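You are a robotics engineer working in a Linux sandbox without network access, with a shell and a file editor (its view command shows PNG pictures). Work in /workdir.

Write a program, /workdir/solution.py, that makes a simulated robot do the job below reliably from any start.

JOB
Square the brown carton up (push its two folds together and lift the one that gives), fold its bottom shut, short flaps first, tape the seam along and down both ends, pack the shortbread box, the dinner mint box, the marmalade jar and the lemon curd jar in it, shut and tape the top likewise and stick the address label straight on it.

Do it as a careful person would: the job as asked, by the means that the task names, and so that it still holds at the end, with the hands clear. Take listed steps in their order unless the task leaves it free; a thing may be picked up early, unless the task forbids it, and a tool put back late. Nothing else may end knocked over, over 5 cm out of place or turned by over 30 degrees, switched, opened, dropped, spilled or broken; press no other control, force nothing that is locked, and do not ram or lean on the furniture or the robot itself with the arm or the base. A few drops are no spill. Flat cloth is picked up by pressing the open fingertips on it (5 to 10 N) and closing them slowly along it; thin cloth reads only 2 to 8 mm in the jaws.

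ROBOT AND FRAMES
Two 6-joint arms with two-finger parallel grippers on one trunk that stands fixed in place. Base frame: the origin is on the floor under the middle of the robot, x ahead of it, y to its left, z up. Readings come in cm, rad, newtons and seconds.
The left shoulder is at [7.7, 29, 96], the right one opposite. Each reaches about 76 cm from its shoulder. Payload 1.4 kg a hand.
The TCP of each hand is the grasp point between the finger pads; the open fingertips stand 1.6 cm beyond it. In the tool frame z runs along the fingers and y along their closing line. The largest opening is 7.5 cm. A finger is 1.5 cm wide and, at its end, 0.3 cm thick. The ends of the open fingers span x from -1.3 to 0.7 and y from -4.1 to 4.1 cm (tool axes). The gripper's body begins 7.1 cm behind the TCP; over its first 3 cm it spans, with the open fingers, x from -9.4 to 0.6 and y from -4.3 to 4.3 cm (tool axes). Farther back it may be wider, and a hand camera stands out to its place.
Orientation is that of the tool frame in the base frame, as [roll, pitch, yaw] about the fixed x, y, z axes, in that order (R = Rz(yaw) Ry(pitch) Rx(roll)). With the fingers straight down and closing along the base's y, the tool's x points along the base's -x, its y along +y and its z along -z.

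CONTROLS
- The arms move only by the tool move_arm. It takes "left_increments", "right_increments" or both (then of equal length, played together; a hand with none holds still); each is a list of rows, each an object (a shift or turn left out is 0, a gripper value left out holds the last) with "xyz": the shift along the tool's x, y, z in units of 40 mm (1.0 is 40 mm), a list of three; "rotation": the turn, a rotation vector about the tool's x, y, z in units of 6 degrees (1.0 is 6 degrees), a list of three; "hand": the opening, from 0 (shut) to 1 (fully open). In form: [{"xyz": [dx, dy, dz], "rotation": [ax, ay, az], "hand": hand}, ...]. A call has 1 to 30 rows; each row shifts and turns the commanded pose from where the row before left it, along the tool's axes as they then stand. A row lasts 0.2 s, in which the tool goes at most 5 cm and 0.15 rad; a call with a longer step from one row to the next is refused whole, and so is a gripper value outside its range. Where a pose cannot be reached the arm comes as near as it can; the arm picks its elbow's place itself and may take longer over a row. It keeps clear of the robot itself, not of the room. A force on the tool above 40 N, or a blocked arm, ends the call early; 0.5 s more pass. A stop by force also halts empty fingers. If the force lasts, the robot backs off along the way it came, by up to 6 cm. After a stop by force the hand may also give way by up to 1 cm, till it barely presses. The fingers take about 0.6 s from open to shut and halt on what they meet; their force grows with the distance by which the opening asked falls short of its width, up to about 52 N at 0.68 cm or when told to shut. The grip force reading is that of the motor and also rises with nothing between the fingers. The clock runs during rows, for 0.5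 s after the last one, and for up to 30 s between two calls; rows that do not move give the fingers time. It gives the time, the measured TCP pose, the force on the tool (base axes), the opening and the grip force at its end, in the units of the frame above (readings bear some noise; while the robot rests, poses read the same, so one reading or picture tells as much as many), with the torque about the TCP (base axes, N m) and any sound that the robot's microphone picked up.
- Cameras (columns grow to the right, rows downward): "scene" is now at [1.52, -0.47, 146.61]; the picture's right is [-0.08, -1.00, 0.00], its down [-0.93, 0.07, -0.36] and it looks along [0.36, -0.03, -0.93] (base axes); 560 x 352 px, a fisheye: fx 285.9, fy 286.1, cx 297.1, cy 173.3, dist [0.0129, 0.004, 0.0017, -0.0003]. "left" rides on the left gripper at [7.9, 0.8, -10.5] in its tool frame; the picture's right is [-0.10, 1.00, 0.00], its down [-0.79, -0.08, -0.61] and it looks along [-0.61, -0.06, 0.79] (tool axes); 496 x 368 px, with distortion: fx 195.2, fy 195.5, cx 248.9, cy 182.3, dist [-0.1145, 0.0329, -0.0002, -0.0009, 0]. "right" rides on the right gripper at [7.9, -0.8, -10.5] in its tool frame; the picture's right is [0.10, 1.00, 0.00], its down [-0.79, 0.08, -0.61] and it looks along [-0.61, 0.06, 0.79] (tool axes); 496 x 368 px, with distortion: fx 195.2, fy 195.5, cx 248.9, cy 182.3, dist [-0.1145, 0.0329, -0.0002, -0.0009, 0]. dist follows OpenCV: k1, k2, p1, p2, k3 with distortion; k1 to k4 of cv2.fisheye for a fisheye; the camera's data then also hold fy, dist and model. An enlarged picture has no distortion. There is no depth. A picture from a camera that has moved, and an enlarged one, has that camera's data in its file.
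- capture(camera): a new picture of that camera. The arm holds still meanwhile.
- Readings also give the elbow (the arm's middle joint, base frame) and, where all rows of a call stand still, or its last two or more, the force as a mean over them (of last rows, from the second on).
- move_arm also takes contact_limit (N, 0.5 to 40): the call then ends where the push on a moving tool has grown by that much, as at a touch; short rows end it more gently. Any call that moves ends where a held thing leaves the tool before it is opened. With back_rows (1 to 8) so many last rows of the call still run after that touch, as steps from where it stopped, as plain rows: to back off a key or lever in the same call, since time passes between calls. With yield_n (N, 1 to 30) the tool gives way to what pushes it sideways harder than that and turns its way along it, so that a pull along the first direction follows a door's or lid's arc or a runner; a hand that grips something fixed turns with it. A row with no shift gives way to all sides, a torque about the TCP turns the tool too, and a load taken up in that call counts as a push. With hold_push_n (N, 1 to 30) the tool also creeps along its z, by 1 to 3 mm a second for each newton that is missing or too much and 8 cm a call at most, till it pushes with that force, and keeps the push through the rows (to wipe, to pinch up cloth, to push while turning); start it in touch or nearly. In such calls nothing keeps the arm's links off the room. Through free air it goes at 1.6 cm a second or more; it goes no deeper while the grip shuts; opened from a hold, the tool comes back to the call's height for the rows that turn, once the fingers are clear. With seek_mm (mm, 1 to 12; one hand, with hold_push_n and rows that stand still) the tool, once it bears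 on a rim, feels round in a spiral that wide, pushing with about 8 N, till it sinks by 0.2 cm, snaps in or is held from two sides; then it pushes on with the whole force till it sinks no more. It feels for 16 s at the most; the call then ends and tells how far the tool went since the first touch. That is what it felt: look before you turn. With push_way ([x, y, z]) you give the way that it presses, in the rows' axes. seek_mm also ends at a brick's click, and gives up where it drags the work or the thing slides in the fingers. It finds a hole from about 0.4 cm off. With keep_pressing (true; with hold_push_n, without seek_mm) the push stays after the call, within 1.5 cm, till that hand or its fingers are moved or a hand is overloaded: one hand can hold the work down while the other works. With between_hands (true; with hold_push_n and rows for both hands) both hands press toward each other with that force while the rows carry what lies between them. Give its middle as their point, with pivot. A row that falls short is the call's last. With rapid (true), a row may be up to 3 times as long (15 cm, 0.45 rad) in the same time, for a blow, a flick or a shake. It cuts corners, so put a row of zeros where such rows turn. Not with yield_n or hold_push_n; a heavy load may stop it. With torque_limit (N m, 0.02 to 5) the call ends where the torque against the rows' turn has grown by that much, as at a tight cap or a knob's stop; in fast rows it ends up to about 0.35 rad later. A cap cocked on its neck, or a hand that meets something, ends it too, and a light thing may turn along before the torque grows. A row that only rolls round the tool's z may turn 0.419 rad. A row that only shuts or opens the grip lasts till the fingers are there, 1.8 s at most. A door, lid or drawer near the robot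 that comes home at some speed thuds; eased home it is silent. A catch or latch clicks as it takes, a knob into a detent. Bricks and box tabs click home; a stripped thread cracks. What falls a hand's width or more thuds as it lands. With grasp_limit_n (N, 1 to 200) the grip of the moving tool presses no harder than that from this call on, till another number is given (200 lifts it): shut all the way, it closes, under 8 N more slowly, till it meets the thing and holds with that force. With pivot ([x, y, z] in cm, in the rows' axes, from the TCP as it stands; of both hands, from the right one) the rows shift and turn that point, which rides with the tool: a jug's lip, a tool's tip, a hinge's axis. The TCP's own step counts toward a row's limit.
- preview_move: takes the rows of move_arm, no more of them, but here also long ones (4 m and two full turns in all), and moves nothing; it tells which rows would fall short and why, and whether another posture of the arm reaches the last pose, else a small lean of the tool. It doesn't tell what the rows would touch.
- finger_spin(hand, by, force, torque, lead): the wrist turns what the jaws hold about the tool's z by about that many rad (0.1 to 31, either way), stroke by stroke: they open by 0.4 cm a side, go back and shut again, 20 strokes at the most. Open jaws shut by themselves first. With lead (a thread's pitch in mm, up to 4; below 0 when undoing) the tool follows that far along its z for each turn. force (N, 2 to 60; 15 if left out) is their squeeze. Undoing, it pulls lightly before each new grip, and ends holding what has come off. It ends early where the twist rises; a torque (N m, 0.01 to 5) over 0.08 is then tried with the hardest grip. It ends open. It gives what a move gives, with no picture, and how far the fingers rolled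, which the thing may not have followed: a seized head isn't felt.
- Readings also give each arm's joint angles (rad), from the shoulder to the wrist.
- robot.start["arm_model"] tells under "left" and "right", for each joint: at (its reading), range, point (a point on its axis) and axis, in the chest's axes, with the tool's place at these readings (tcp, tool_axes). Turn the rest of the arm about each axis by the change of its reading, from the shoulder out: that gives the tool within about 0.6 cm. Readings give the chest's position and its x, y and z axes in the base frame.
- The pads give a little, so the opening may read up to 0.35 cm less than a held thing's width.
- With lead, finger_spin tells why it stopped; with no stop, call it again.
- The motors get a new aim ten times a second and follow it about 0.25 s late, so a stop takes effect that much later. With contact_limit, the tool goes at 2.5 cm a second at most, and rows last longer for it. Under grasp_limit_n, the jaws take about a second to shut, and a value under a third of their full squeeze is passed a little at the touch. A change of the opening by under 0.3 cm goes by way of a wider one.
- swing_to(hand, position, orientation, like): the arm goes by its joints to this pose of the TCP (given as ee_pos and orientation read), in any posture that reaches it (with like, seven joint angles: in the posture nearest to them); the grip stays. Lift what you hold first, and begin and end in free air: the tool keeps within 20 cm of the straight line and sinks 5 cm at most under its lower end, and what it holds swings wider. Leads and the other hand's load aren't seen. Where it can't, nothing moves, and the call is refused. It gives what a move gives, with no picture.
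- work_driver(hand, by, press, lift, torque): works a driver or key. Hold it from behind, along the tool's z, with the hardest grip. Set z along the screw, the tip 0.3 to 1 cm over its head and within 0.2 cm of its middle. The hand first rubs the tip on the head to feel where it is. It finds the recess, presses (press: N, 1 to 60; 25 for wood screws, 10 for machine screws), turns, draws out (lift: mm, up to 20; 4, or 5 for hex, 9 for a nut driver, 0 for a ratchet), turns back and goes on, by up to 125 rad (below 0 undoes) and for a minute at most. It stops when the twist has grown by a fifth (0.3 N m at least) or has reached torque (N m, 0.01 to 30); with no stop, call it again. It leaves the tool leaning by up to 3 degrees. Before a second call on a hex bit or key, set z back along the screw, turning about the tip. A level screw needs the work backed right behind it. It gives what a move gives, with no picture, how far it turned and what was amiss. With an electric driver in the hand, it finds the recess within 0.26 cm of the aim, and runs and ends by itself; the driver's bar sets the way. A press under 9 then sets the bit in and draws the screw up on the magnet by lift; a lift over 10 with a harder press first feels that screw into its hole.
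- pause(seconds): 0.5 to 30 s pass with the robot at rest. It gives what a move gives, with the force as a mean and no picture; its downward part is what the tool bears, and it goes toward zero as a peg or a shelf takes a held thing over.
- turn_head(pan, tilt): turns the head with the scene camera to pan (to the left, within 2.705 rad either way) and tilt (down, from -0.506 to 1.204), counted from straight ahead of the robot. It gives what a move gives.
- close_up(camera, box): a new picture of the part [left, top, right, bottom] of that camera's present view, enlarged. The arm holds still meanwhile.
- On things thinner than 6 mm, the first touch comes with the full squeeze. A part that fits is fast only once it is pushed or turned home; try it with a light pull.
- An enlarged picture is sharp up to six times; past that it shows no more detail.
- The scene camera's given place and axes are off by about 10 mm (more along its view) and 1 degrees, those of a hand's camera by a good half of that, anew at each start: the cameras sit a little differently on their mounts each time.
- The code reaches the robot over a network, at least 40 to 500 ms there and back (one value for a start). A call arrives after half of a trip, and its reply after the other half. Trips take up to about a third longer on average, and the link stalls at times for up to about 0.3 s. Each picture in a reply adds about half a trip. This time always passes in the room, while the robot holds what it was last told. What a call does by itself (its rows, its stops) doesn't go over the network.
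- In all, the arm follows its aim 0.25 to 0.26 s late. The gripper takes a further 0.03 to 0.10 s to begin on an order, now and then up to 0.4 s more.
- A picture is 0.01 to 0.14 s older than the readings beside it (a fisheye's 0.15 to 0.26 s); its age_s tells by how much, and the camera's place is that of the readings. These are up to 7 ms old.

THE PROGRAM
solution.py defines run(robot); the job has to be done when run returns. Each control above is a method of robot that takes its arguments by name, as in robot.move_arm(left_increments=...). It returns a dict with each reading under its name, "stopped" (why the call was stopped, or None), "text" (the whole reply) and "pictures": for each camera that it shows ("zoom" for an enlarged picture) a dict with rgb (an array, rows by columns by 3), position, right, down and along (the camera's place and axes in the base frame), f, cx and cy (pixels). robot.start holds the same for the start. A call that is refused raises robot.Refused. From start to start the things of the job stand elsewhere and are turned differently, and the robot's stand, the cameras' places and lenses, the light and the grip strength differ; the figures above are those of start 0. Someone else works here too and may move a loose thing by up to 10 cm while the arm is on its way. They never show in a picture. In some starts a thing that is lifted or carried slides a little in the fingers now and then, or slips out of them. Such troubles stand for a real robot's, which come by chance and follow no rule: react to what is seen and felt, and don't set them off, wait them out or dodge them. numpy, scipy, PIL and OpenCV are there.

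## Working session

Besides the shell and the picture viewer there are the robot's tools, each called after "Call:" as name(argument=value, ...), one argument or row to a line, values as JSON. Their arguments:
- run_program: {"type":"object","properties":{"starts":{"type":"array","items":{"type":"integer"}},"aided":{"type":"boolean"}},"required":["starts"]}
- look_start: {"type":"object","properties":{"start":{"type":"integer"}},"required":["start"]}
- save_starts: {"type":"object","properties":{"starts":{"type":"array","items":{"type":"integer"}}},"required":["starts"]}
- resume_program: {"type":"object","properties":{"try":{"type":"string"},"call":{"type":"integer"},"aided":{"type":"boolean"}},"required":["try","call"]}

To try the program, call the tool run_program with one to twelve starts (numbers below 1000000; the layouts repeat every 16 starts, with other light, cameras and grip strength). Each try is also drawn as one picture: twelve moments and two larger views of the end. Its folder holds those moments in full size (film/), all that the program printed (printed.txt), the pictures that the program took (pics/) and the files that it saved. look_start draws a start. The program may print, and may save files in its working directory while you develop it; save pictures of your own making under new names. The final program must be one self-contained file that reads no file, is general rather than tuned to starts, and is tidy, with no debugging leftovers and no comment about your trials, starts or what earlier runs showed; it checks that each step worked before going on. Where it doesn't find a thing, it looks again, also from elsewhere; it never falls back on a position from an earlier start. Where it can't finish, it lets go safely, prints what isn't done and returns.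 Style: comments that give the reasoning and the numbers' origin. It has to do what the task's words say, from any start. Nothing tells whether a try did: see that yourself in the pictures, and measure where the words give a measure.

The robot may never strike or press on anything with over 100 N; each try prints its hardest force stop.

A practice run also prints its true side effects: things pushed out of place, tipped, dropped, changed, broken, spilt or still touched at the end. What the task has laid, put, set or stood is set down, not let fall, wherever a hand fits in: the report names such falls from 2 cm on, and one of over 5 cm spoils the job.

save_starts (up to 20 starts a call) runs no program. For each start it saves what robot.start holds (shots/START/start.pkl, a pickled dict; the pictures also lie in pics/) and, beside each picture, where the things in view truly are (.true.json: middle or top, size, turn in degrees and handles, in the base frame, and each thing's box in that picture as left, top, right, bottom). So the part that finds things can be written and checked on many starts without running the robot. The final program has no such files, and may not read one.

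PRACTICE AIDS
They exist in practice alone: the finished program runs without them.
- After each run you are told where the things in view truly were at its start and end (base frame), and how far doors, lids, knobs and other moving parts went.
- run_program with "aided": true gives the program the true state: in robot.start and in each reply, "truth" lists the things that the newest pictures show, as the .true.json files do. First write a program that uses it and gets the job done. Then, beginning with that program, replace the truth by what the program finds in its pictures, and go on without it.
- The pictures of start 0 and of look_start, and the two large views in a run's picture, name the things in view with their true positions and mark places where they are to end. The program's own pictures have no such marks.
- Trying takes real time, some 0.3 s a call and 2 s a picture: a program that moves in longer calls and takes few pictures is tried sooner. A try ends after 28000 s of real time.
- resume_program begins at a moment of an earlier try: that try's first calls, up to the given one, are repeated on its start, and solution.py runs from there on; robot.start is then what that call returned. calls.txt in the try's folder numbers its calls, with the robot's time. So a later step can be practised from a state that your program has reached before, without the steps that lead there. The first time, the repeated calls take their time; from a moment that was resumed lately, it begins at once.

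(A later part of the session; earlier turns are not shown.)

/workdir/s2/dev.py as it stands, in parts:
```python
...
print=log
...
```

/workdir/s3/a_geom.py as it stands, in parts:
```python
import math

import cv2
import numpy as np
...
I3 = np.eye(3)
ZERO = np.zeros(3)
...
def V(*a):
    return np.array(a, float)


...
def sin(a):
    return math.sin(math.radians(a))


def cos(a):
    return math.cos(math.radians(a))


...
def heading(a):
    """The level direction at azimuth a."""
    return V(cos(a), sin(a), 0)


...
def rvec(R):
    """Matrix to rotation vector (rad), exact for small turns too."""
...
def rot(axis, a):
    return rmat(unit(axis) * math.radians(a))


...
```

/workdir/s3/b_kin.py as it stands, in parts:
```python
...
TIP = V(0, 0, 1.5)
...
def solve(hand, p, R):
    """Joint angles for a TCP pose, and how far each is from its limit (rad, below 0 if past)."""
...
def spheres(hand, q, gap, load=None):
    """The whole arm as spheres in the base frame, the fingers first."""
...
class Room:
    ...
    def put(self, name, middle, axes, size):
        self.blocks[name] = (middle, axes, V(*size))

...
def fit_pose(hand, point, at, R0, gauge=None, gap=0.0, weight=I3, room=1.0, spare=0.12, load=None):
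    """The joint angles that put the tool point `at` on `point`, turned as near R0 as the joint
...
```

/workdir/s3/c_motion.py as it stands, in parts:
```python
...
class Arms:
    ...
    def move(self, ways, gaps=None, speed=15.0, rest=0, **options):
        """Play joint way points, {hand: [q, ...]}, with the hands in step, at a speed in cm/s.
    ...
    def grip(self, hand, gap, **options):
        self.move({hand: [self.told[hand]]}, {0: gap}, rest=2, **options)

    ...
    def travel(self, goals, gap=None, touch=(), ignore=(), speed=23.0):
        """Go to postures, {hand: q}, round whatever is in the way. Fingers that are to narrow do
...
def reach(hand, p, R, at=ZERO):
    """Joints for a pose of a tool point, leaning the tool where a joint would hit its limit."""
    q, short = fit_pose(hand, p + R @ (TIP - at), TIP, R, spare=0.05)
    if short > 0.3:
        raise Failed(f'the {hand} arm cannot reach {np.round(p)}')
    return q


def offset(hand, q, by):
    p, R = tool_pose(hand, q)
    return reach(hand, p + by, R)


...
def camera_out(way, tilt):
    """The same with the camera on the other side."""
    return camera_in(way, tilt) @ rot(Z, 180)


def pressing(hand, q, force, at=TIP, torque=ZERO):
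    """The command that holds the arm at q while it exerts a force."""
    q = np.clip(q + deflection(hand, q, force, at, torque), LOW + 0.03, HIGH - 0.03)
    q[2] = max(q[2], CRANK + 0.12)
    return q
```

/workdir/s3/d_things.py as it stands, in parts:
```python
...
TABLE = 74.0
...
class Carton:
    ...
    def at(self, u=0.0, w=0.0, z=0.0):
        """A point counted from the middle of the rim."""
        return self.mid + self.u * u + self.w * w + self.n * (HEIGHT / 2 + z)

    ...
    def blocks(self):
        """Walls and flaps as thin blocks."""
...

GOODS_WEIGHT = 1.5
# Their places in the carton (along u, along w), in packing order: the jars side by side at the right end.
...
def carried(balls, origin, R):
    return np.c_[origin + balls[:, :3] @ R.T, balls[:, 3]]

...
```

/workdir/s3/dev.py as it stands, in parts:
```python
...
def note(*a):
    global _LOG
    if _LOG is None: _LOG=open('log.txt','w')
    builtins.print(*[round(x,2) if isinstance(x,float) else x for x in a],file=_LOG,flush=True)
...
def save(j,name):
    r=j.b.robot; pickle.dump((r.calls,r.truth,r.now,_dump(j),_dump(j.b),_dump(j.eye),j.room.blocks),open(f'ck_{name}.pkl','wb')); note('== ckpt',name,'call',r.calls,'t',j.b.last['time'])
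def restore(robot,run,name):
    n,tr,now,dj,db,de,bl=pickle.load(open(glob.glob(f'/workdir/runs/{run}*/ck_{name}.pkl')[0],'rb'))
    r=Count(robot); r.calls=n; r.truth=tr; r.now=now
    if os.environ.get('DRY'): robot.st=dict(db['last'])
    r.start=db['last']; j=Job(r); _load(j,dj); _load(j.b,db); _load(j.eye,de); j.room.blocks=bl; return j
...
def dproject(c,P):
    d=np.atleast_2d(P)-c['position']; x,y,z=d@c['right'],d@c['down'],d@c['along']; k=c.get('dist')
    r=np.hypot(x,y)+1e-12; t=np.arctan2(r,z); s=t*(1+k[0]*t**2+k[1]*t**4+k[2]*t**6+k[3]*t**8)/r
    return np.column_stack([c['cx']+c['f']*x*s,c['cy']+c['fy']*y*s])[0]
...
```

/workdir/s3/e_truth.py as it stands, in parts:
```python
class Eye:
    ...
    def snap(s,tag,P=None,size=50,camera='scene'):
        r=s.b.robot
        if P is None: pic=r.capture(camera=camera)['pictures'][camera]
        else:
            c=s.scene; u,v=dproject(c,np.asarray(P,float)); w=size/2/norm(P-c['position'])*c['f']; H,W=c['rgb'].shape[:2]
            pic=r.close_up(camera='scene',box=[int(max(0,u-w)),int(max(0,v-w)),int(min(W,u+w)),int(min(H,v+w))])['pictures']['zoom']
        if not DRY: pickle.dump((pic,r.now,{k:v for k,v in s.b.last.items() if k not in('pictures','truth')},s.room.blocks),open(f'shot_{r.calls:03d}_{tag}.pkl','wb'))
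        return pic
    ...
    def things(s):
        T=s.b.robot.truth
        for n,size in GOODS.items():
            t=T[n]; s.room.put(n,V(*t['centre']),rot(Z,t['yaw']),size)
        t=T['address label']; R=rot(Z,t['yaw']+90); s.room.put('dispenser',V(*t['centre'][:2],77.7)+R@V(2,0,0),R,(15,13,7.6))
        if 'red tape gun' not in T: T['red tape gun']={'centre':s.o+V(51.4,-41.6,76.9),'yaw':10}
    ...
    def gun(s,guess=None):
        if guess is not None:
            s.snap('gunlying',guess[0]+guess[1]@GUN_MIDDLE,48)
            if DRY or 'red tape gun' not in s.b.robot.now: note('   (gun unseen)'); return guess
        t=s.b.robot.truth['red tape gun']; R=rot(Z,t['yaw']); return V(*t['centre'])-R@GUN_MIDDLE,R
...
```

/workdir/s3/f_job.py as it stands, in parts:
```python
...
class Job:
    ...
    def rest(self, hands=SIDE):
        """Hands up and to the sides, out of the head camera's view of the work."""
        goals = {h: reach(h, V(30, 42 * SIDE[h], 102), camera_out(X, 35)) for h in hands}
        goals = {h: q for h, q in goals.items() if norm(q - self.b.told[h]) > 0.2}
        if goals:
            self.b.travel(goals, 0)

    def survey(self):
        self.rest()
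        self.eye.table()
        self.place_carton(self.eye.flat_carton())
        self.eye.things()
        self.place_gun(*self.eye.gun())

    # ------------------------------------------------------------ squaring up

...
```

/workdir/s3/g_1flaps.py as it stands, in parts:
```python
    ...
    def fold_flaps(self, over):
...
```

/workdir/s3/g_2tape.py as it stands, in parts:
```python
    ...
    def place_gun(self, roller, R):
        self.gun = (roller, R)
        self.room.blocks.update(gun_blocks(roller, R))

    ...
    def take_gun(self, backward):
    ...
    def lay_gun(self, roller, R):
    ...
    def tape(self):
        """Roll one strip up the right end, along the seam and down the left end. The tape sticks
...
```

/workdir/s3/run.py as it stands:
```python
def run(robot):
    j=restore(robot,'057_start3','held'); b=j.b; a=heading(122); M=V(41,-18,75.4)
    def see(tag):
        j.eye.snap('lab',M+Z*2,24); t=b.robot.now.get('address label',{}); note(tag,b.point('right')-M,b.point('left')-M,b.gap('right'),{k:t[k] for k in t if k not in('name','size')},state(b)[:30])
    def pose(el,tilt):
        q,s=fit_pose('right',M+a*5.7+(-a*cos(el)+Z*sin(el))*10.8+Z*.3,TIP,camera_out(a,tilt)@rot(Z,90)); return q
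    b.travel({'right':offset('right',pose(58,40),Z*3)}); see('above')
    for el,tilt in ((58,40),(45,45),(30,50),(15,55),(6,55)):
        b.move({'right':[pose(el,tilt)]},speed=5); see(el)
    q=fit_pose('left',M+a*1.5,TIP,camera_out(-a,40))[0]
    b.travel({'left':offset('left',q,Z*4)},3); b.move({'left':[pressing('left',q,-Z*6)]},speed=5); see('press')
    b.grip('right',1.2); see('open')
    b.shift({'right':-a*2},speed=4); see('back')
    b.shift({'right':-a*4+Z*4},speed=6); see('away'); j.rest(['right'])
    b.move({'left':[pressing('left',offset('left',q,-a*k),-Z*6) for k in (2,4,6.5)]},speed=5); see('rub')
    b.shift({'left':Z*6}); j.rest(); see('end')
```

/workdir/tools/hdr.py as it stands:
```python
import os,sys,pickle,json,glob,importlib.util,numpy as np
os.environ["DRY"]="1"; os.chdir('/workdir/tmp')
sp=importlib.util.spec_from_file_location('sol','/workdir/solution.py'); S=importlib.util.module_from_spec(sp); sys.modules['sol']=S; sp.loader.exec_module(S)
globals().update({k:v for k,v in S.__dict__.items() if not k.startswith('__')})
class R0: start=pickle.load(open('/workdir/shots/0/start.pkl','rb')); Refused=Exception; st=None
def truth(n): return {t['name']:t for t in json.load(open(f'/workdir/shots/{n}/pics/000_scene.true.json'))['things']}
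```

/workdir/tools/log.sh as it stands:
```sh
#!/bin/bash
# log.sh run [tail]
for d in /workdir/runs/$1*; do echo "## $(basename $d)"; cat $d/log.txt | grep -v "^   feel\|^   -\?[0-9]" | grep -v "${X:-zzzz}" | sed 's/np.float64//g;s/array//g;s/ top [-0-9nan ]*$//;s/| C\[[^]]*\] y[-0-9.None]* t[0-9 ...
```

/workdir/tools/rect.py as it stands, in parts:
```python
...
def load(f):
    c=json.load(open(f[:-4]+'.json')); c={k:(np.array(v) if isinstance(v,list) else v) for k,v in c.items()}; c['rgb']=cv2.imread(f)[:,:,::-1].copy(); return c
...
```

View /workdir/tmp/s.png

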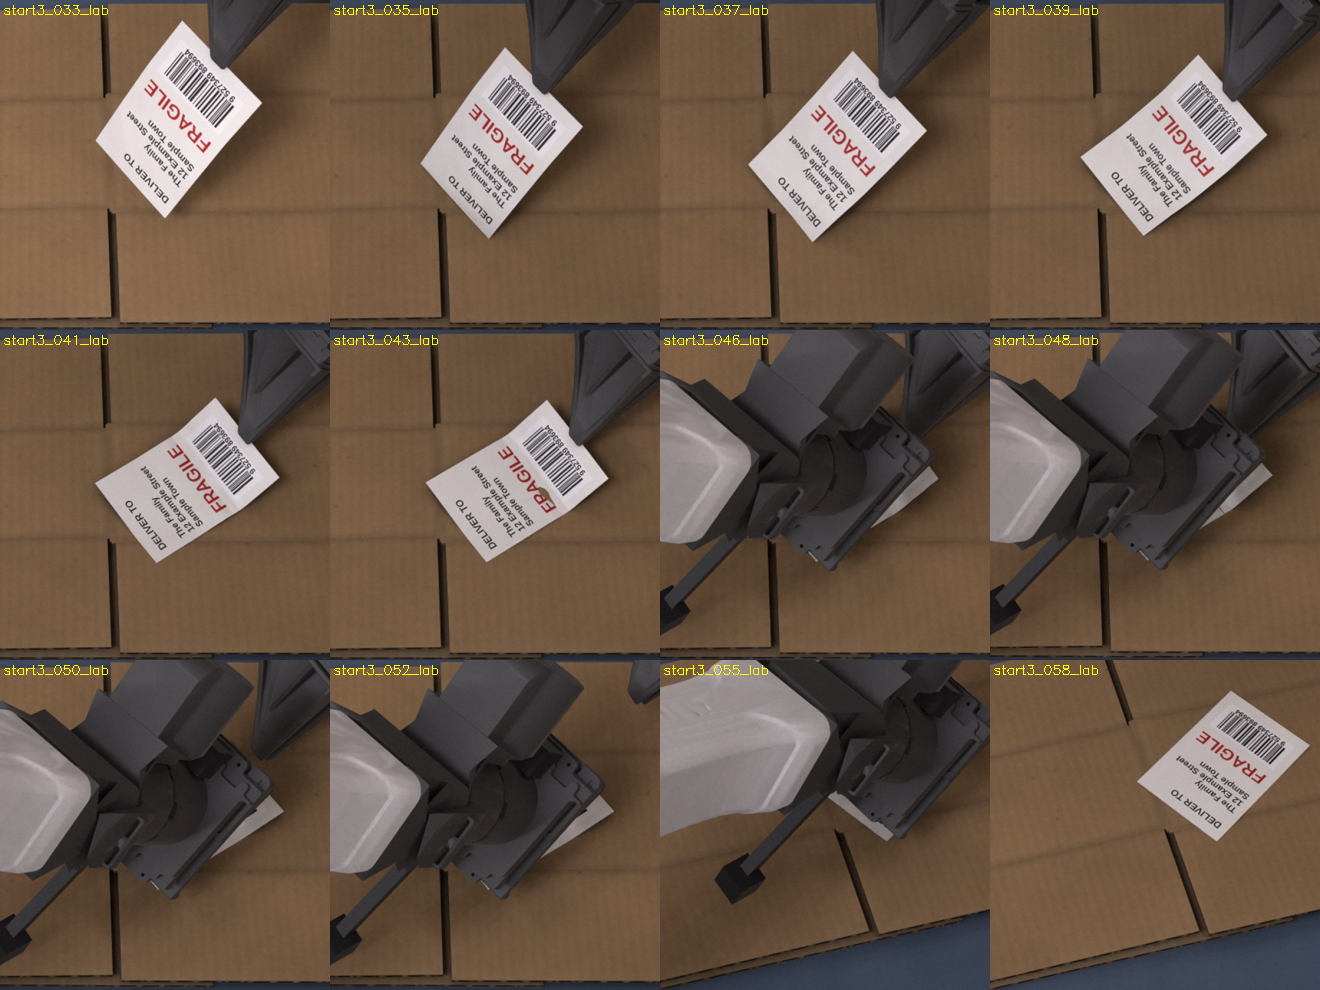

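```bash
cd /workdir; cat > s3/g_4label.py <<'E'

    # ------------------------------------------------------------ the label

    def label_grip(self):
        """A score, and how the right hand is to be turned from the label's axes to pinch its
        overhang: as level and as straight on as the things in front of the feeder allow."""
        mid, way = self.label
        gauge, options = self.room.gauge(ignore=['feeder']), []
        for tilt, skew, side in product((68, 58, 48), (0, 15, -15, 30, -30, 45, -45), (90, -90)):
            turn = rot(Z, side) @ rot(Y, skew)
            R, spare = camera_out(way, tilt) @ turn, 2.5
            for back in (0, 4):
                q, slack = solve('right', mid - way * LABEL_PINCH - R @ (TIP + Z * back), R)
                spare = min(spare, 15 * slack.min(), gauge(spheres('right', q, 4.5)).min())
            if self.laying_slack(turn) > 0.05:
                options.append((spare + (tilt - 68) / 30 - abs(skew) / 40, spare, tilt, turn))
        return max(options, key=lambda o: o[0], default=(-9, -9, 0, I3))[1:]

    def laying_pose(self, turn, slope, trim=(ZERO, 0.0)):
        """The label's free end is at its place on the near half of the top, the held end up at a slope."""
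        c = self.c
        way = rot(Z, trim[1]) @ c.u
        tip = c.at(LABEL[0] / 2, -3.6, 0.7) + trim[0] + (Z * sin(slope) - way * cos(slope)) * (LABEL[0] - 1)
        R = camera_out(way, 44) @ turn
        return tip - R @ TIP, R

    def laying_slack(self, turn):
        return min(solve('right', *self.laying_pose(turn, slope))[1].min() for slope in (55, 10))

    def take_label(self):
        b = self.b
        spare, tilt, turn = self.label_grip()
        note('label grip', spare, tilt, np.degrees(rvec(turn)))
        mid, way = self.label
        R = camera_out(way, tilt) @ turn
        q = reach('right', mid - way * LABEL_PINCH, R, TIP)
        b.travel({'right': offset('right', q, -R[:, 2] * 4)}, 4.5)
        q = offset('right', q, self.eye.label_offset(mid, way))
        b.move({'right': [offset('right', q, -R[:, 2] * k) for k in (4, 2, 0)]}, speed=5)
        b.grip('right', 0)
        b.move({'right': [offset('right', q, Z * z - way * z / 3) for z in (2, 5, 9, 13)]}, speed=8)
        b.load['right'] = carried(np.array([(0, 0, z, 3.5) for z in (4, 9)]), ZERO, turn.T @ rot(Z, 90))
        return turn

    def stick_label(self):
        b, c = self.b, self.c
        turn = self.take_label()
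        lay = lambda slope, up=0.0: offset('right', reach('right', *self.laying_pose(turn, slope)), Z * up)
        b.travel({'right': lay(54, 3)})
        self.eye.label('hover')
        b.load['right'] = None
        b.move({'right': [lay(slope) for slope in (54, 42, 30, 18, 10)]}, speed=5)
        self.eye.label('laid')

        def dab(u, force=7.0):
            q = fit_pose('left', c.at(u, -3.6, 0.7), TIP, camera_out(-c.u, 40), weight=np.array([8 * c.u, c.w, 3 * Z]))[0]
            return [offset('left', q, Z * 2.2), q, pressing('left', q, -Z * force)]

        b.travel({'left': offset('left', dab(3.5)[0], Z * 2)}, 4)
        b.move({'left': dab(3.5)}, speed=6)
        b.grip('right', 1.2)
        b.move({'right': [offset('right', b.told['right'], -c.u * 2.5), offset('right', b.told['right'], Z * 4 - c.u * 7)]}, speed=5)
        self.rest(['right'])
        b.move({'left': dab(3.5)[1::-1] + [q for u in (1, -1.5, -4.3, 4.8) for d in [dab(u)] for q in d + d[::-1]]}, speed=8)
        self.rest()
        self.eye.label('end')

    def put_gun_back(self):
        self.take_gun(False)
        self.lay_gun(*self.gun_home)
        self.rest(['right'])
E
python3 - <<'E'
f='/workdir/s3/d_things.py'; s=open(f).read()
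s=s.replace("GOODS_WEIGHT = 1.5","# The label overhangs its feeder by 2.4 cm; the fingertips take 1.4 cm of that.\nLABEL, LABEL_Z, LABEL_PINCH = V(11.4, 7.6), TABLE + 7.5, 4.3\n\nGOODS_WEIGHT = 1.5")
open(f,'w').write(s)
f='/workdir/s3/a_geom.py'; s=open(f).read()
s=s.replace("import math\n","import math\nfrom itertools import product\n"); open(f,'w').write(s)
f='/workdir/s3/e_truth.py'; s=open(f).read()
s=s.replace("s.room.put('dispenser',V(*t['centre'][:2],77.7)+R@V(2,0,0),R,(15,13,7.6))","s.room.put('feeder',V(*t['centre'][:2],77.7)+R@V(1.4,0,0),R,(14.2,12,7.6))")
s+='''
    def label_offset(s,mid,way):
        s.snap('labelhand',camera='right'); return way*.5-Z*.8
    def label(s,tag):
        c=s.room.blocks['box floor'][0]; s.snap('label'+tag,c+Z*11,36); note(tag,s.b.robot.now.get('address label'))
'''
open(f,'w').write(s)
f='/workdir/s3/f_job.py'; s=open(f).read()
s=s.replace("        self.place_gun(*self.eye.gun())\n","        self.place_gun(*self.eye.gun())\n        t = self.b.robot.truth['address label']; self.label = V(*t['centre']), heading(t['yaw'] + 90)\n")
open(f,'w').write(s)
s=open('/workdir/s3/run_main.txt').read().replace("save(j,'taped1')\n","save(j,'taped1')\n    j.put_gun_back(); save(j,'back'); j.stick_label()\n"); open('/workdir/s3/run_main.txt','w').write(s)
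open('/workdir/s3/run.py','w').write('''def run(robot):
  try:
    j=restore(robot,'053_start3','dinn'); t=j.b.robot.truth['address label']; j.label = V(*t['centre']), heading(t['yaw'] + 90); j.room.blocks['feeder']=j.room.blocks.pop('dispenser')
    j.fold_flaps(117); save(j,'flaps1')
    j.tape(); save(j,'taped1')
    j.put_gun_back(); save(j,'back'); j.stick_label()
  except Failed as e: note('FAILED',e); print(e)
''')
E
tools/mk3.sh; python3 tools/dry3.py 3; grep "carry\|label\|FAIL" tmp/log.txt | cut -c1-150
```

```text
dry ok 219 s 79 calls
carry [ 40.  -16.   79.2] 123 0.18 [7.5, 0]
label grip 1.72 48 [ 11.8 -11.8  89.4]
hover {'name': 'address label', 'centre': [67.1, -29.1, 81.5], 'size': [7.6, 11.4, 0.0], 'yaw': -84.0, 'tilt': 0, 'foot_top_z': [81.4, 81.6]}
laid {'name': 'address label', 'centre': [67.1, -29.1, 81.5], 'size': [7.6, 11.4, 0.0], 'yaw': -84.0, 'tilt': 0, 'foot_top_z': [81.4, 81.6]}
end {'name': 'address label', 'centre': [67.1, -29.1, 81.5], 'size': [7.6, 11.4, 0.0], 'yaw': -84.0, 'tilt': 0, 'foot_top_z': [81.4, 81.6]}
```

Call:
resume_program(
  try="053_start3",
  call=214,
  aided=true,
)

```text
start 3: the program ran to its end; ended at 639 s after 96 calls; force stops 0; side effects: none; picture: runs/059_start3/film.png
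truly, at the start (base frame, cm): shortbread box middle [39.6, 16.0, 75.8], turned 178.0 degrees; brown carton inside top [39.2, -6.7, 82.8], turned -98.0 degrees; dinner mint box middle [63.6, 9.5, 75.5], turned 110.0 degrees; marmalade jar middle [58.4, 21.0, 77.0], turned 179.0 degrees; lemon curd jar middle [40.1, 25.6, 77.0], turned 11.0 degrees; address label middle [67.1, -29.1, 81.5], turned -84.0 degrees; brown carton front bottom flap middle [34.4, -6.0, 74.2], turned to 0.0 degrees (shut 90.0, open 0.0); brown carton left bottom flap middle [35.3, -2.6, 74.9], turned to 0.0 degrees (shut 90.0, open 0.0); brown carton back bottom flap middle [31.9, -22.8, 75.2], turned to 0.0 degrees (shut 90.0, open 0.0); brown carton left wall middle [44.2, -3.9, 74.9], turned to 2.0 degrees (shut 90.0, open 0.0); brown carton back wall middle [41.1, -24.2, 75.2], turned to 178.0 degrees (shut 90.0, open 0.0); brown carton front top flap middle [52.9, -8.8, 74.2], turned to 0.0 degrees (shut 90.0, open 0.0); brown carton left top flap middle [53.1, -5.2, 74.9], turned to 0.0 degrees (shut 90.0, open 0.0); brown carton back top flap middle [50.4, -25.6, 75.2], turned to 0.0 degrees (shut 90.0, open 0.0); microwave timer dial middle [53.0, 41.7, 100.7], turned to 0.0 degrees (shut 0.0, open 300.0); microwave power dial middle [53.0, 41.7, 110.4], turned to 180.0 degrees (shut 0.0, open 180.0)
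truly, at the end (base frame, cm): brown carton middle [46.4, -11.9, 79.2], turned -58.0 degrees; shortbread box middle [41.5, -14.2, 76.5], turned 121.0 degrees; brown carton inside top [39.1, -16.5, 74.8], turned -58.0 degrees; dinner mint box middle [35.9, -18.9, 76.2], turned 122.0 degrees; marmalade jar middle [47.4, -20.6, 77.7], turned 156.0 degrees; lemon curd jar middle [41.1, -26.2, 77.7], turned -34.0 degrees; address label middle [67.1, -29.1, 81.5], turned -84.0 degrees; red tape gun middle [55.1, -47.0, 76.9], turned 8.0 degrees; brown carton right wall middle [45.6, -26.9, 79.2], turned to 89.2 degrees (shut 90.0, open 0.0); microwave timer dial middle [53.0, 41.7, 100.7], turned to 0.0 degrees (shut 0.0, open 300.0); microwave power dial middle [53.0, 41.7, 110.4], turned to 180.0 degrees (shut 0.0, open 180.0); brown carton right top flap middle [43.3, -23.3, 83.9], turned to 89.9 degrees (shut 90.0, open 0.0); label feeder middle [69.6, -28.9, 77.7], turned -84.0 degrees; brown carton back wall middle [31.9, -21.4, 79.2], turned to 90.8 degrees (shut 90.0, open 0.0); brown carton back top flap middle [35.5, -19.1, 84.3], turned to 90.1 degrees (shut 90.0, open 0.0); brown carton back bottom flap middle [35.5, -19.1, 74.2], turned to 90.0 degrees (shut 90.0, open 0.0)
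truly, parts that move: brown carton front bottom flap turns from 90 (shut) to 0 (open) degrees: 0 at the start, -1.5 to 90.2 on the way, 90 at the end; brown carton left bottom flap turns from 90 (shut) to 0 (open) degrees: 0 at the start, 0 to 133.3 on the way, 89.7 at the end; brown carton back bottom flap turns from 90 (shut) to 0 (open) degrees: 0 at the start, -1.5 to 90.3 on the way, 90 at the end; brown carton left wall turns from 90 (shut) to 0 (open) degrees: 2 at the start, 2 to 135 on the way, 89.2 at the end; brown carton back wall turns from 90 (shut) to 0 (open) degrees: 178 at the start, 45 to 178 on the way, 90.8 at the end; brown carton front top flap turns from 90 (shut) to 0 (open) degrees: 0 at the start, -1 to 90.3 on the way, 90.2 at the end; brown carton left top flap turns from 90 (shut) to 0 (open) degrees: 0 at the start, 0 to 116.8 on the way, 89.9 at the end; brown carton back top flap turns from 90 (shut) to 0 (open) degrees: 0 at the start, -1.5 to 90.2 on the way, 90.1 at the end
stopped in row 8 (right hand): the held thing left the tool; the commanded pose is now the measured one
```

```bash
cd /workdir; X="gun off\|  heard" W=140 tools/log.sh 059 70
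```

```text
## 059_start3
short 117 | wall 89 bot 90 90 nan 90
 see [29.9 -7 79.2] 81.5 89 off [0 -0 -0 0.] res 0.1 4 [64, 63, -1, -1]
work 2.98 60
carry [40 -16 79.2] 123 0.18 [7.5, 0]
clamped [([1.7, 12.5, 1.7]), ([-1.4, -12.5, 1.7])] | wall 89 bot 90 90 90 90
carried [([-7 , 10.4, 0.9]), ([5.9, -10.5, 1.4])] | wall 89 bot 90 90 90 90
 see [39.2 -16.5 79.2] 121.8 89 off [-0.3 -0.5 -1.7 -0 ] res 0.05 3 [64, 63, -1, -1]
bar | wall 89 bot 90 nan 90 90 top 89 90 -1 -1 [0.6 -0.2 0.1]
far 40 | wall 89 bot 90 nan 90 90 top 89 91 41 -1 [-1.6 7.9 6.2]
far 90 | wall 89 bot 90 nan nan 90 top 90 90 90 -1 [-4 6.5 0.8]
 see [39.2 -16.6 79.2] 122.0 89 off [0 -0 0.2 0 ] res 0.07 3 [88, 86, 46, -1]
near 40 | wall nan bot nan 90 90 90 top 88 87 46 41 [1.3 -8 6.5]
near 90 | wall nan bot nan 90 90 90 top 89 89 46 82 [3.8 -6.5 1.2]
 see [39.2 -16.6 79.2] 122.0 89 off [-0 -0 0 -0.] res 0.07 3 [88, 88, 46, 43]
== ckpt flaps1 call 244 t 528.1
gun gap 2.2
shut [-2.7 -3.8 0.8] [6.3 -0.1 -7.8] -250.76 | wall 89 bot 90 nan nan 90
 see [39.1 -16.6 79.2] 122.7 89 off [-0.1 -0.1 0.7 0 ] res 0.1 3 [90, 90, 90, 86]
== ckpt hold1 call 254 t 554.1
roll (-16.5, -5, 110) read [-16.5 -0.2 -4.4] true [-16.5 -0.2 -4.5] rot [0 -0 0.] C[46.4, -11.9, 79.2] y-58.0 t90 wall 89 bot 90 nan nan 90
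roll (-15, -5, 110) read [-14.9 -0.1 -4.9] true [-15.1 -0.1 -5 ] rot [0 -1 -0.] C[46.4, -11.9, 79.2] y-58.0 t90 wall 89 bot 90 nan nan 90
roll (-13.6, -5, 110) read [-13.6 -0.2 -4.8] true [-13.8 -0.2 -4.9] rot [-0 -1 0.] C[46.4, -11.9, 79.2] y-58.0 t90 wall 89 bot 90 nan nan 90
roll (-13.6, -1.2, 103) read [-13.1 0 -0.7] true [-13.6 0.1 -0.8] rot [0 -1 -1.] C[46.4, -11.9, 79.2] y-58.0 t90 wall 89 bot 90 nan nan 90
roll (-10.6, 2.25, 78) read [-10.8 0 2.5] true [-10.6 0.4 2.8] rot [-1 1 -1.] C[46.4, -11.9, 79.2] y-58.0 t90 wall 89 bot 90 nan nan 90
roll (-10.4, 1.65, 78) read [-10.5 -0.2 1.6] true [-10.7 -0.2 1.7] rot [-0 -1 -0.] C[46.4, -11.9, 79.2] y-58.0 t90 wall 89 bot 90 nan nan 90
roll (-3, 1.65, 80) read [-3.1 -0.4 1.3] true [-3.2 -0.1 1.4] rot [-1 -0 -0.] C[46.4, -11.9, 79.2] y-58.0 t90 wall 89 bot 90 nan nan 90
roll (3, 1.65, 78) read [3 -0.2 1.5] true [3.4 -0.3 1.5] rot [0 1 3.] C[46.4, -11.9, 79.2] y-58.0 t90 wall 89 bot 90 nan 90 90
roll (10.8, 1.65, 66) read [9.8 -0.1 1.9] true [10.4 -0.2 1.5] rot [-0 2 -2.] C[46.4, -11.9, 79.2] y-58.0 t90 wall 89 bot 90 nan 90 90
== ckpt far1 call 281 t 586.1
roll (14.0, -0.9, 42) read [13.6 -0.1 -0.6] true [13.6 -0.3 -0.8] rot [-0 0 -1.] C[46.4, -11.9, 79.2] y-58.0 t90 wall 89 bot 90 nan 90 90
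roll (13.6, -1, 42) read [13.2 -0 -0.8] true [13.6 -0.2 -0.9] rot [-0 0 -0.] C[46.4, -11.9, 79.2] y-58.0 t90 wall 89 bot 90 nan 90 90
roll (13.6, -4.2, 42) read [13.4 0.1 -3.9] true [13.5 -0 -4 ] rot [0 1 1.] C[46.4, -11.9, 79.2] y-58.0 t90 wall 89 bot 90 nan 90 90
roll (13.6, -4.2, 50) read [13.4 0.1 -4.1] true [13.6 0 -4.2] rot [0 1 1.] C[46.4, -11.9, 79.2] y-58.0 t90 wall 89 bot 90 nan 90 90
roll (16.6, 7, 85) read [16.5 0.3 7.2] true [16.7 0.7 7 ] rot [-1 -0 0.] CNone yNone tNone wall 89 bot 90 nan 90 90
 see [39.1 -16.6 79.2] 122.4 89 off [-0 0 -0.3 -0 ] res 0.04 2 [90, 90, 90, 90]
== ckpt taped1 call 302 t 626.5
gun gap 2.18
STOP 310 stopped in row 8 (right hand): the held thing left the tool; the commanded pose is now the measured one
FAILED stopped in row 8 (right hand): the held thing left the tool; the commanded pose is now the measured one
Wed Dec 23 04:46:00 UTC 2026
```

View /workdir/runs/059_start3/film.png

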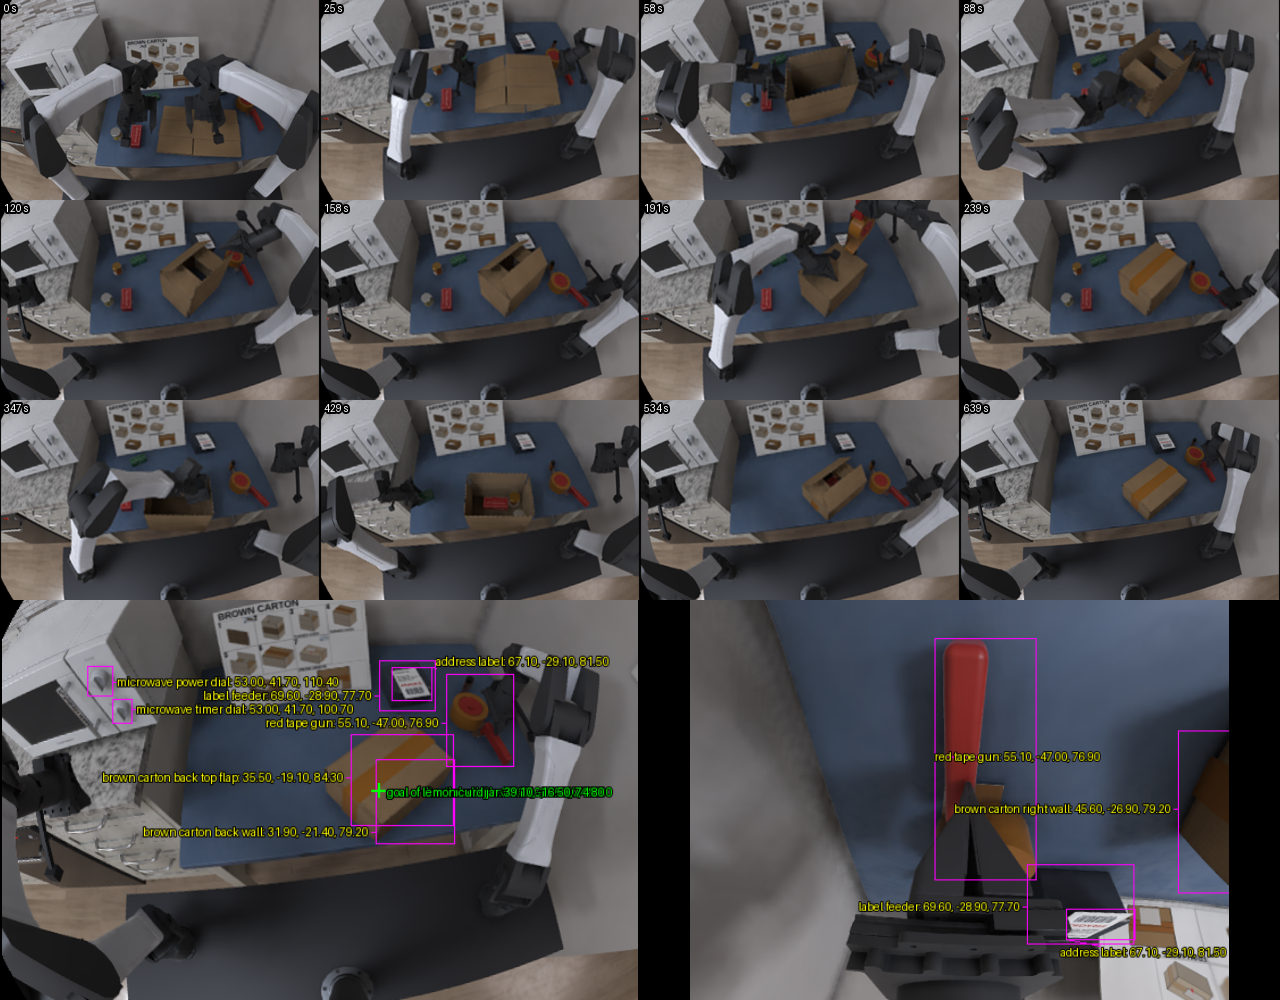

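```bash
cd /workdir; grep "gun off" runs/059*/log.txt | tail -3; grep -h "gun off" runs/053_start[03]/log.txt | head -3; tail -9 runs/059*/calls.txt; ls runs/059*/film
```

```text
   gun off by [-0.2 -0.2 -0.2] [ 1. -0. -1.]
   gun off by [-0.3  1.   0.8] [-2. -4.  1.]
   gun off by [ 0.1 -0.9  0. ] [-0. -0. -1.]
   gun off by [ 0.7 -1.5 -0.4] [-0.  1. -4.]
   gun off by [0.3 1.9 0.4] [ 6. -2. -3.]
   gun off by [ 0.1  0.1 -0.2] [ 0. -0. -0.]
302 626.5 s move_arm
303 626.7 s close_up
304 629.8 s move_arm
305 631.7 s move_arm
306 633.3 s move_arm
307 635.0 s move_arm
308 636.6 s move_arm
309 636.8 s close_up
310 639.1 s move_arm
00_0s.png
01_25s.png
02_58s.png
03_88s.png
04_120s.png
05_158s.png
06_191s.png
07_239s.png
08_347s.png
09_429s.png
10_534s.png
11_639s.png
```

```bash
cd /workdir; ls runs/042_start0/*.pkl | xargs -n1 basename | tr '\n' ' '; cat > tmp/m.py <<'E'
import pickle,glob,cv2,numpy as np
ims=[]
for s in (1,2,4,5):
    p=pickle.load(open(glob.glob(f'/workdir/runs/042_start{s}/shot_*_all.pkl')[0],'rb'))[0]; ims.append(cv2.resize(p['rgb'][...,::-1],None,fx=1.4,fy=1.4,interpolation=cv2.INTER_CUBIC)); print({k:np.round(v,3) if k!='model' else v for k,v in p.items() if k!='rgb'})
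cv2.imwrite('/workdir/tmp/s.png',np.vstack([np.hstack(ims[:2]),np.hstack(ims[2:])]))
E
python3 tmp/m.py | cut -c1-420 | head -2
```

```text
shot_003_all.pkl shot_004_L.pkl shot_005_R.pkl shot_006_M.pkl shot_009_tips0.pkl shot_012_tips1.pkl shot_013_handL.pkl shot_014_handR.pkl shot_017_tips2.pkl {'position': array([  2.32,  -1.04, 147.27]), 'right': array([-0.148, -0.989,  0.   ]), 'down': array([-0.881,  0.132, -0.454]), 'along': array([ 0.449, -0.067, -0.891]), 'f': np.float64(285.9), 'cx': np.float64(297.1), 'cy': np.float64(173.3), 'fy': np.float64(286.1), 'dist': array([ 0.013,  0.004,  0.002, -0.   ]), 'model': 'fisheye', 'age_s': np.float64(0.178)}
{'position': array([  2.32,  -1.04, 147.27]), 'right': array([-0.148, -0.989,  0.   ]), 'down': array([-0.881,  0.132, -0.454]), 'along': array([ 0.449, -0.067, -0.891]), 'f': np.float64(285.9), 'cx': np.float64(297.1), 'cy': np.float64(173.3), 'fy': np.float64(286.1), 'dist': array([ 0.013,  0.004,  0.002, -0.   ]), 'model': 'fisheye', 'age_s': np.float64(0.182)}
```

View /workdir/tmp/s.png

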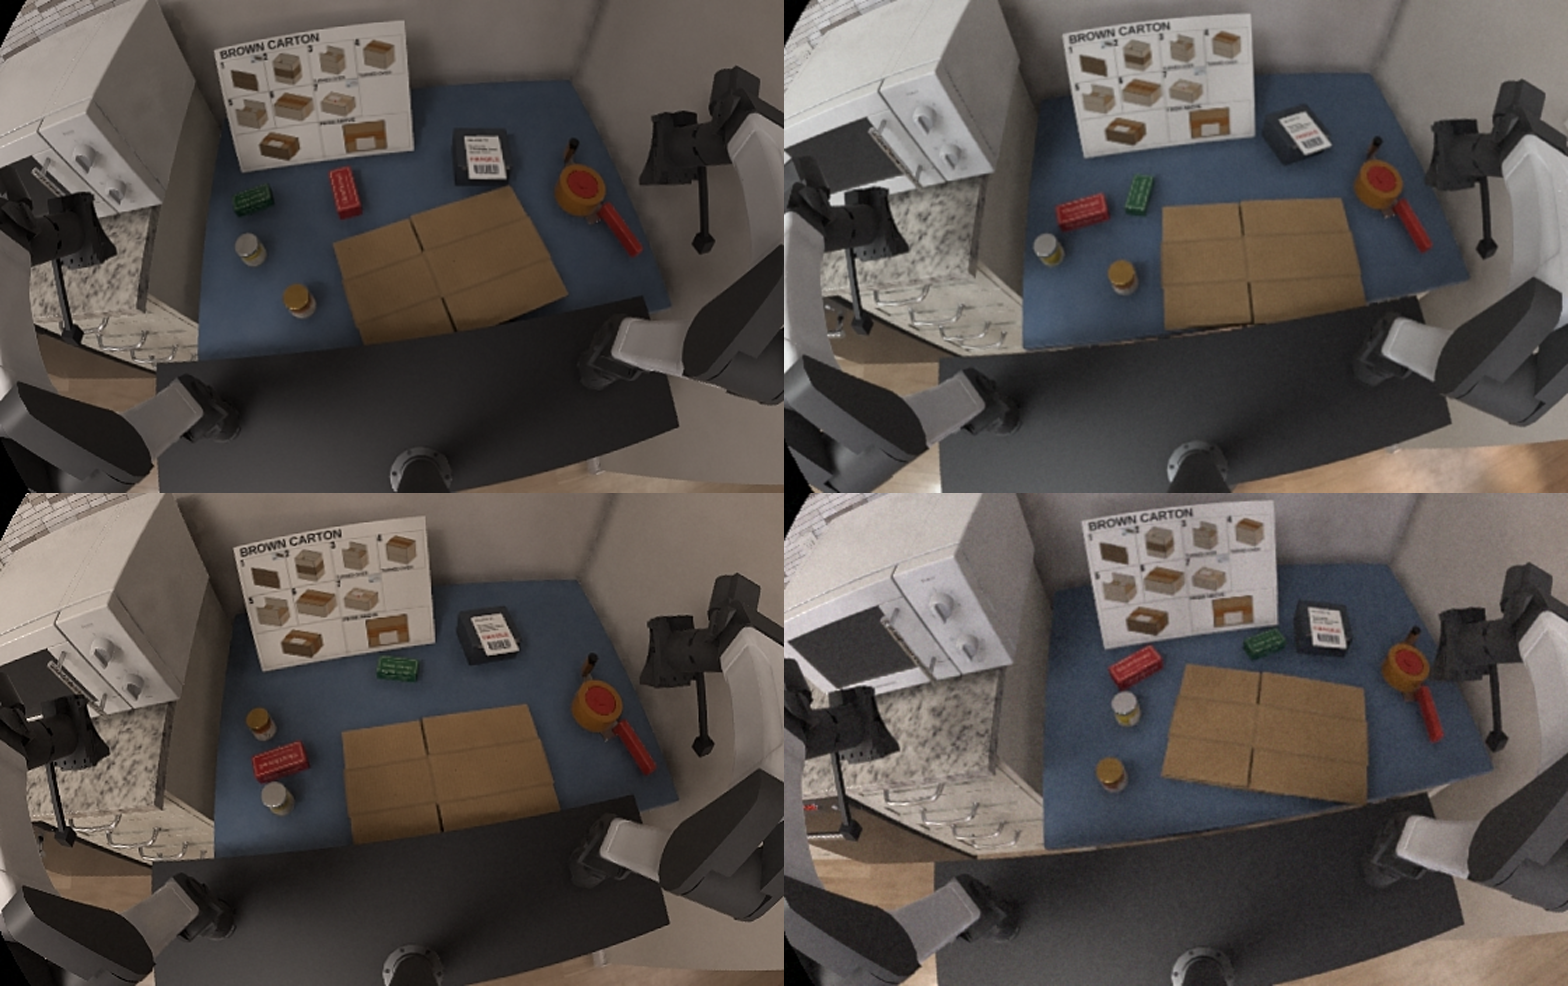

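```bash
cd /workdir; cat > tmp/m.py <<'E'
exec(open('/workdir/tools/hdr.py').read())
def pix(c,P):
    if c.get('dist') is not None and c.get('model')=='fisheye': return dproject(c,P)
    d=P-c['position']; return V(c['cx']+c['f']*(d@c['right'])/(d@c['along']),c['cy']+c['f']*(d@c['down'])/(d@c['along']))
for s in range(8):
    p,T,_,_=pickle.load(open(glob.glob(f'/workdir/runs/042_start{s}/shot_*_all.pkl')[0],'rb')); im=p['rgb'].astype(float)
    def col(P,r=2): u,v=pix(p,V(*P)).astype(int); return np.median(im[v-r:v+r+1,u-r:u+r+1].reshape(-1,3),0)
    g=col((8,0,89),15); t=lambda n:V(*T[n]['centre']); G=t('red tape gun'); R=rot(Z,T['red tape gun']['yaw'])
    o={'table':col(t('address label')*(1,1,0)+V(-3,14,74),4),'card':col(V(*T['brown carton inside']['top'][:2],75)+V(5,-8,0),6),'red':col(t('shortbread box')+Z*1.8,4),'green':col(t('dinner mint box')+Z*1.5,3),'gold':col(t('marmalade jar')+Z*3),'silver':col(t('lemon curd jar')+Z*3),'label':col(t('address label'),5),'hub':col(G+R@V(3.5,.7,2.7))}
    print(s,g.astype(int),*[f"{k} {c.max():.0f} {np.log(c[0]/g[0]*g[1]/c[1]):.2f} {np.log(c[1]/g[1]*g[2]/c[2]):.2f}|" for k,c in o.items()])
p=pickle.load(open('/workdir/runs/042_start0/shot_013_handL.pkl','rb'))[0]; print({k:v for k,v in p.items() if k!='rgb'}); p=pickle.load(open('/workdir/runs/042_start0/shot_004_L.pkl','rb'))[0]; print({k:v for k,v in p.items() if k!='rgb'})
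ims=[]
for s,tag in ((2,'L'),(5,'R'),(2,'handL'),(5,'handR')):
    p=pickle.load(open(glob.glob(f'/workdir/runs/042_start{s}/shot_*_{tag}.pkl')[0],'rb'))[0]['rgb'][...,::-1]; ims.append(cv2.resize(p,(int(p.shape[1]*480/p.shape[0]),480)))
a,b=np.hstack(ims[:2]),np.hstack(ims[2:]); w=max(a.shape[1],b.shape[1]); cv2.imwrite('/workdir/tmp/s.png',np.vstack([np.pad(x,((0,0),(0,w-x.shape[1]),(0,0))) for x in (a,b)]))
E
python3 tmp/m.py
```

```text
0 [60 55 54] table 76 -0.18 -0.13| card 134 0.23 0.35| red 143 0.91 0.04| green 72 -0.41 0.29| gold 114 0.23 0.62| silver 153 -0.01 0.01| label 174 0.13 0.03| hub 139 1.16 0.20|
1 [41 38 38] table 74 -0.21 -0.18| card 94 0.20 0.39| red 108 0.84 0.12| green 42 -0.48 0.41| gold 92 0.26 0.72| silver 91 0.00 0.10| label 144 0.05 0.06| hub 87 1.17 0.22|
2 [52 52 53] table 87 -0.15 -0.17| card 115 0.23 0.37| red 116 0.80 0.08| green 80 -0.39 0.31| gold 109 0.30 0.68| silver 118 0.03 0.05| label 165 0.08 0.04| hub 105 1.13 0.14|
3 [42 40 43] table 79 -0.18 -0.14| card 103 0.22 0.38| red 104 0.81 0.12| green 63 -0.41 0.32| gold 80 0.24 0.50| silver 104 0.03 0.09| label 114 0.03 0.06| hub 95 0.50 0.86|
4 [44 40 39] table 71 -0.18 -0.16| card 105 0.20 0.38| red 100 0.82 0.14| green 63 -0.41 0.27| gold 84 0.28 0.82| silver 110 0.02 0.08| label 157 0.02 0.05| hub 97 1.15 0.22|
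5 [53 51 52] table 66 -0.17 -0.16| card 121 0.22 0.35| red 134 0.87 0.04| green 64 -0.39 0.31| gold 110 0.27 0.68| silver 140 0.04 0.05| label 159 0.07 0.06| hub 101 1.18 0.16|
6 [49 51 58] table 121 -0.17 -0.16| card 131 0.22 0.37| red 91 0.24 -0.08| green 105 -0.17 -0.07| gold 102 0.21 0.32| silver 122 0.09 0.04| label 213 0.04 0.07| hub 130 1.08 0.22|
7 [49 46 45] table 71 -0.20 -0.16| card 108 0.21 0.38| red 109 0.89 0.05| green 67 -0.44 0.31| gold 91 0.27 0.75| silver 116 0.01 0.07| label 151 0.09 0.06| hub 95 1.16 0.22|
{'position': array([54.3, 14.7, 78.8]), 'right': array([ 1. , -0.1,  0.1]), 'down': array([-0.1, -0. ,  1. ]), 'along': array([-0.1, -1. , -0. ]), 'f': 195.2, 'cx': 248.9, 'cy': 182.3, 'fy': 195.5, 'dist': array([-0.1,  0. , -0. , -0. ,  0. ]), 'model': 'radial', 'age_s': 0.028}
{'position': array([  2.3,  -1.1, 147.3]), 'right': array([-0.2, -1. ,  0. ]), 'down': array([-0.9,  0.1, -0.5]), 'along': array([ 0.4, -0.1, -0.9]), 'f': 565.1, 'cx': 504.0, 'cy': 369.2, 'age_s': 0.189}
```

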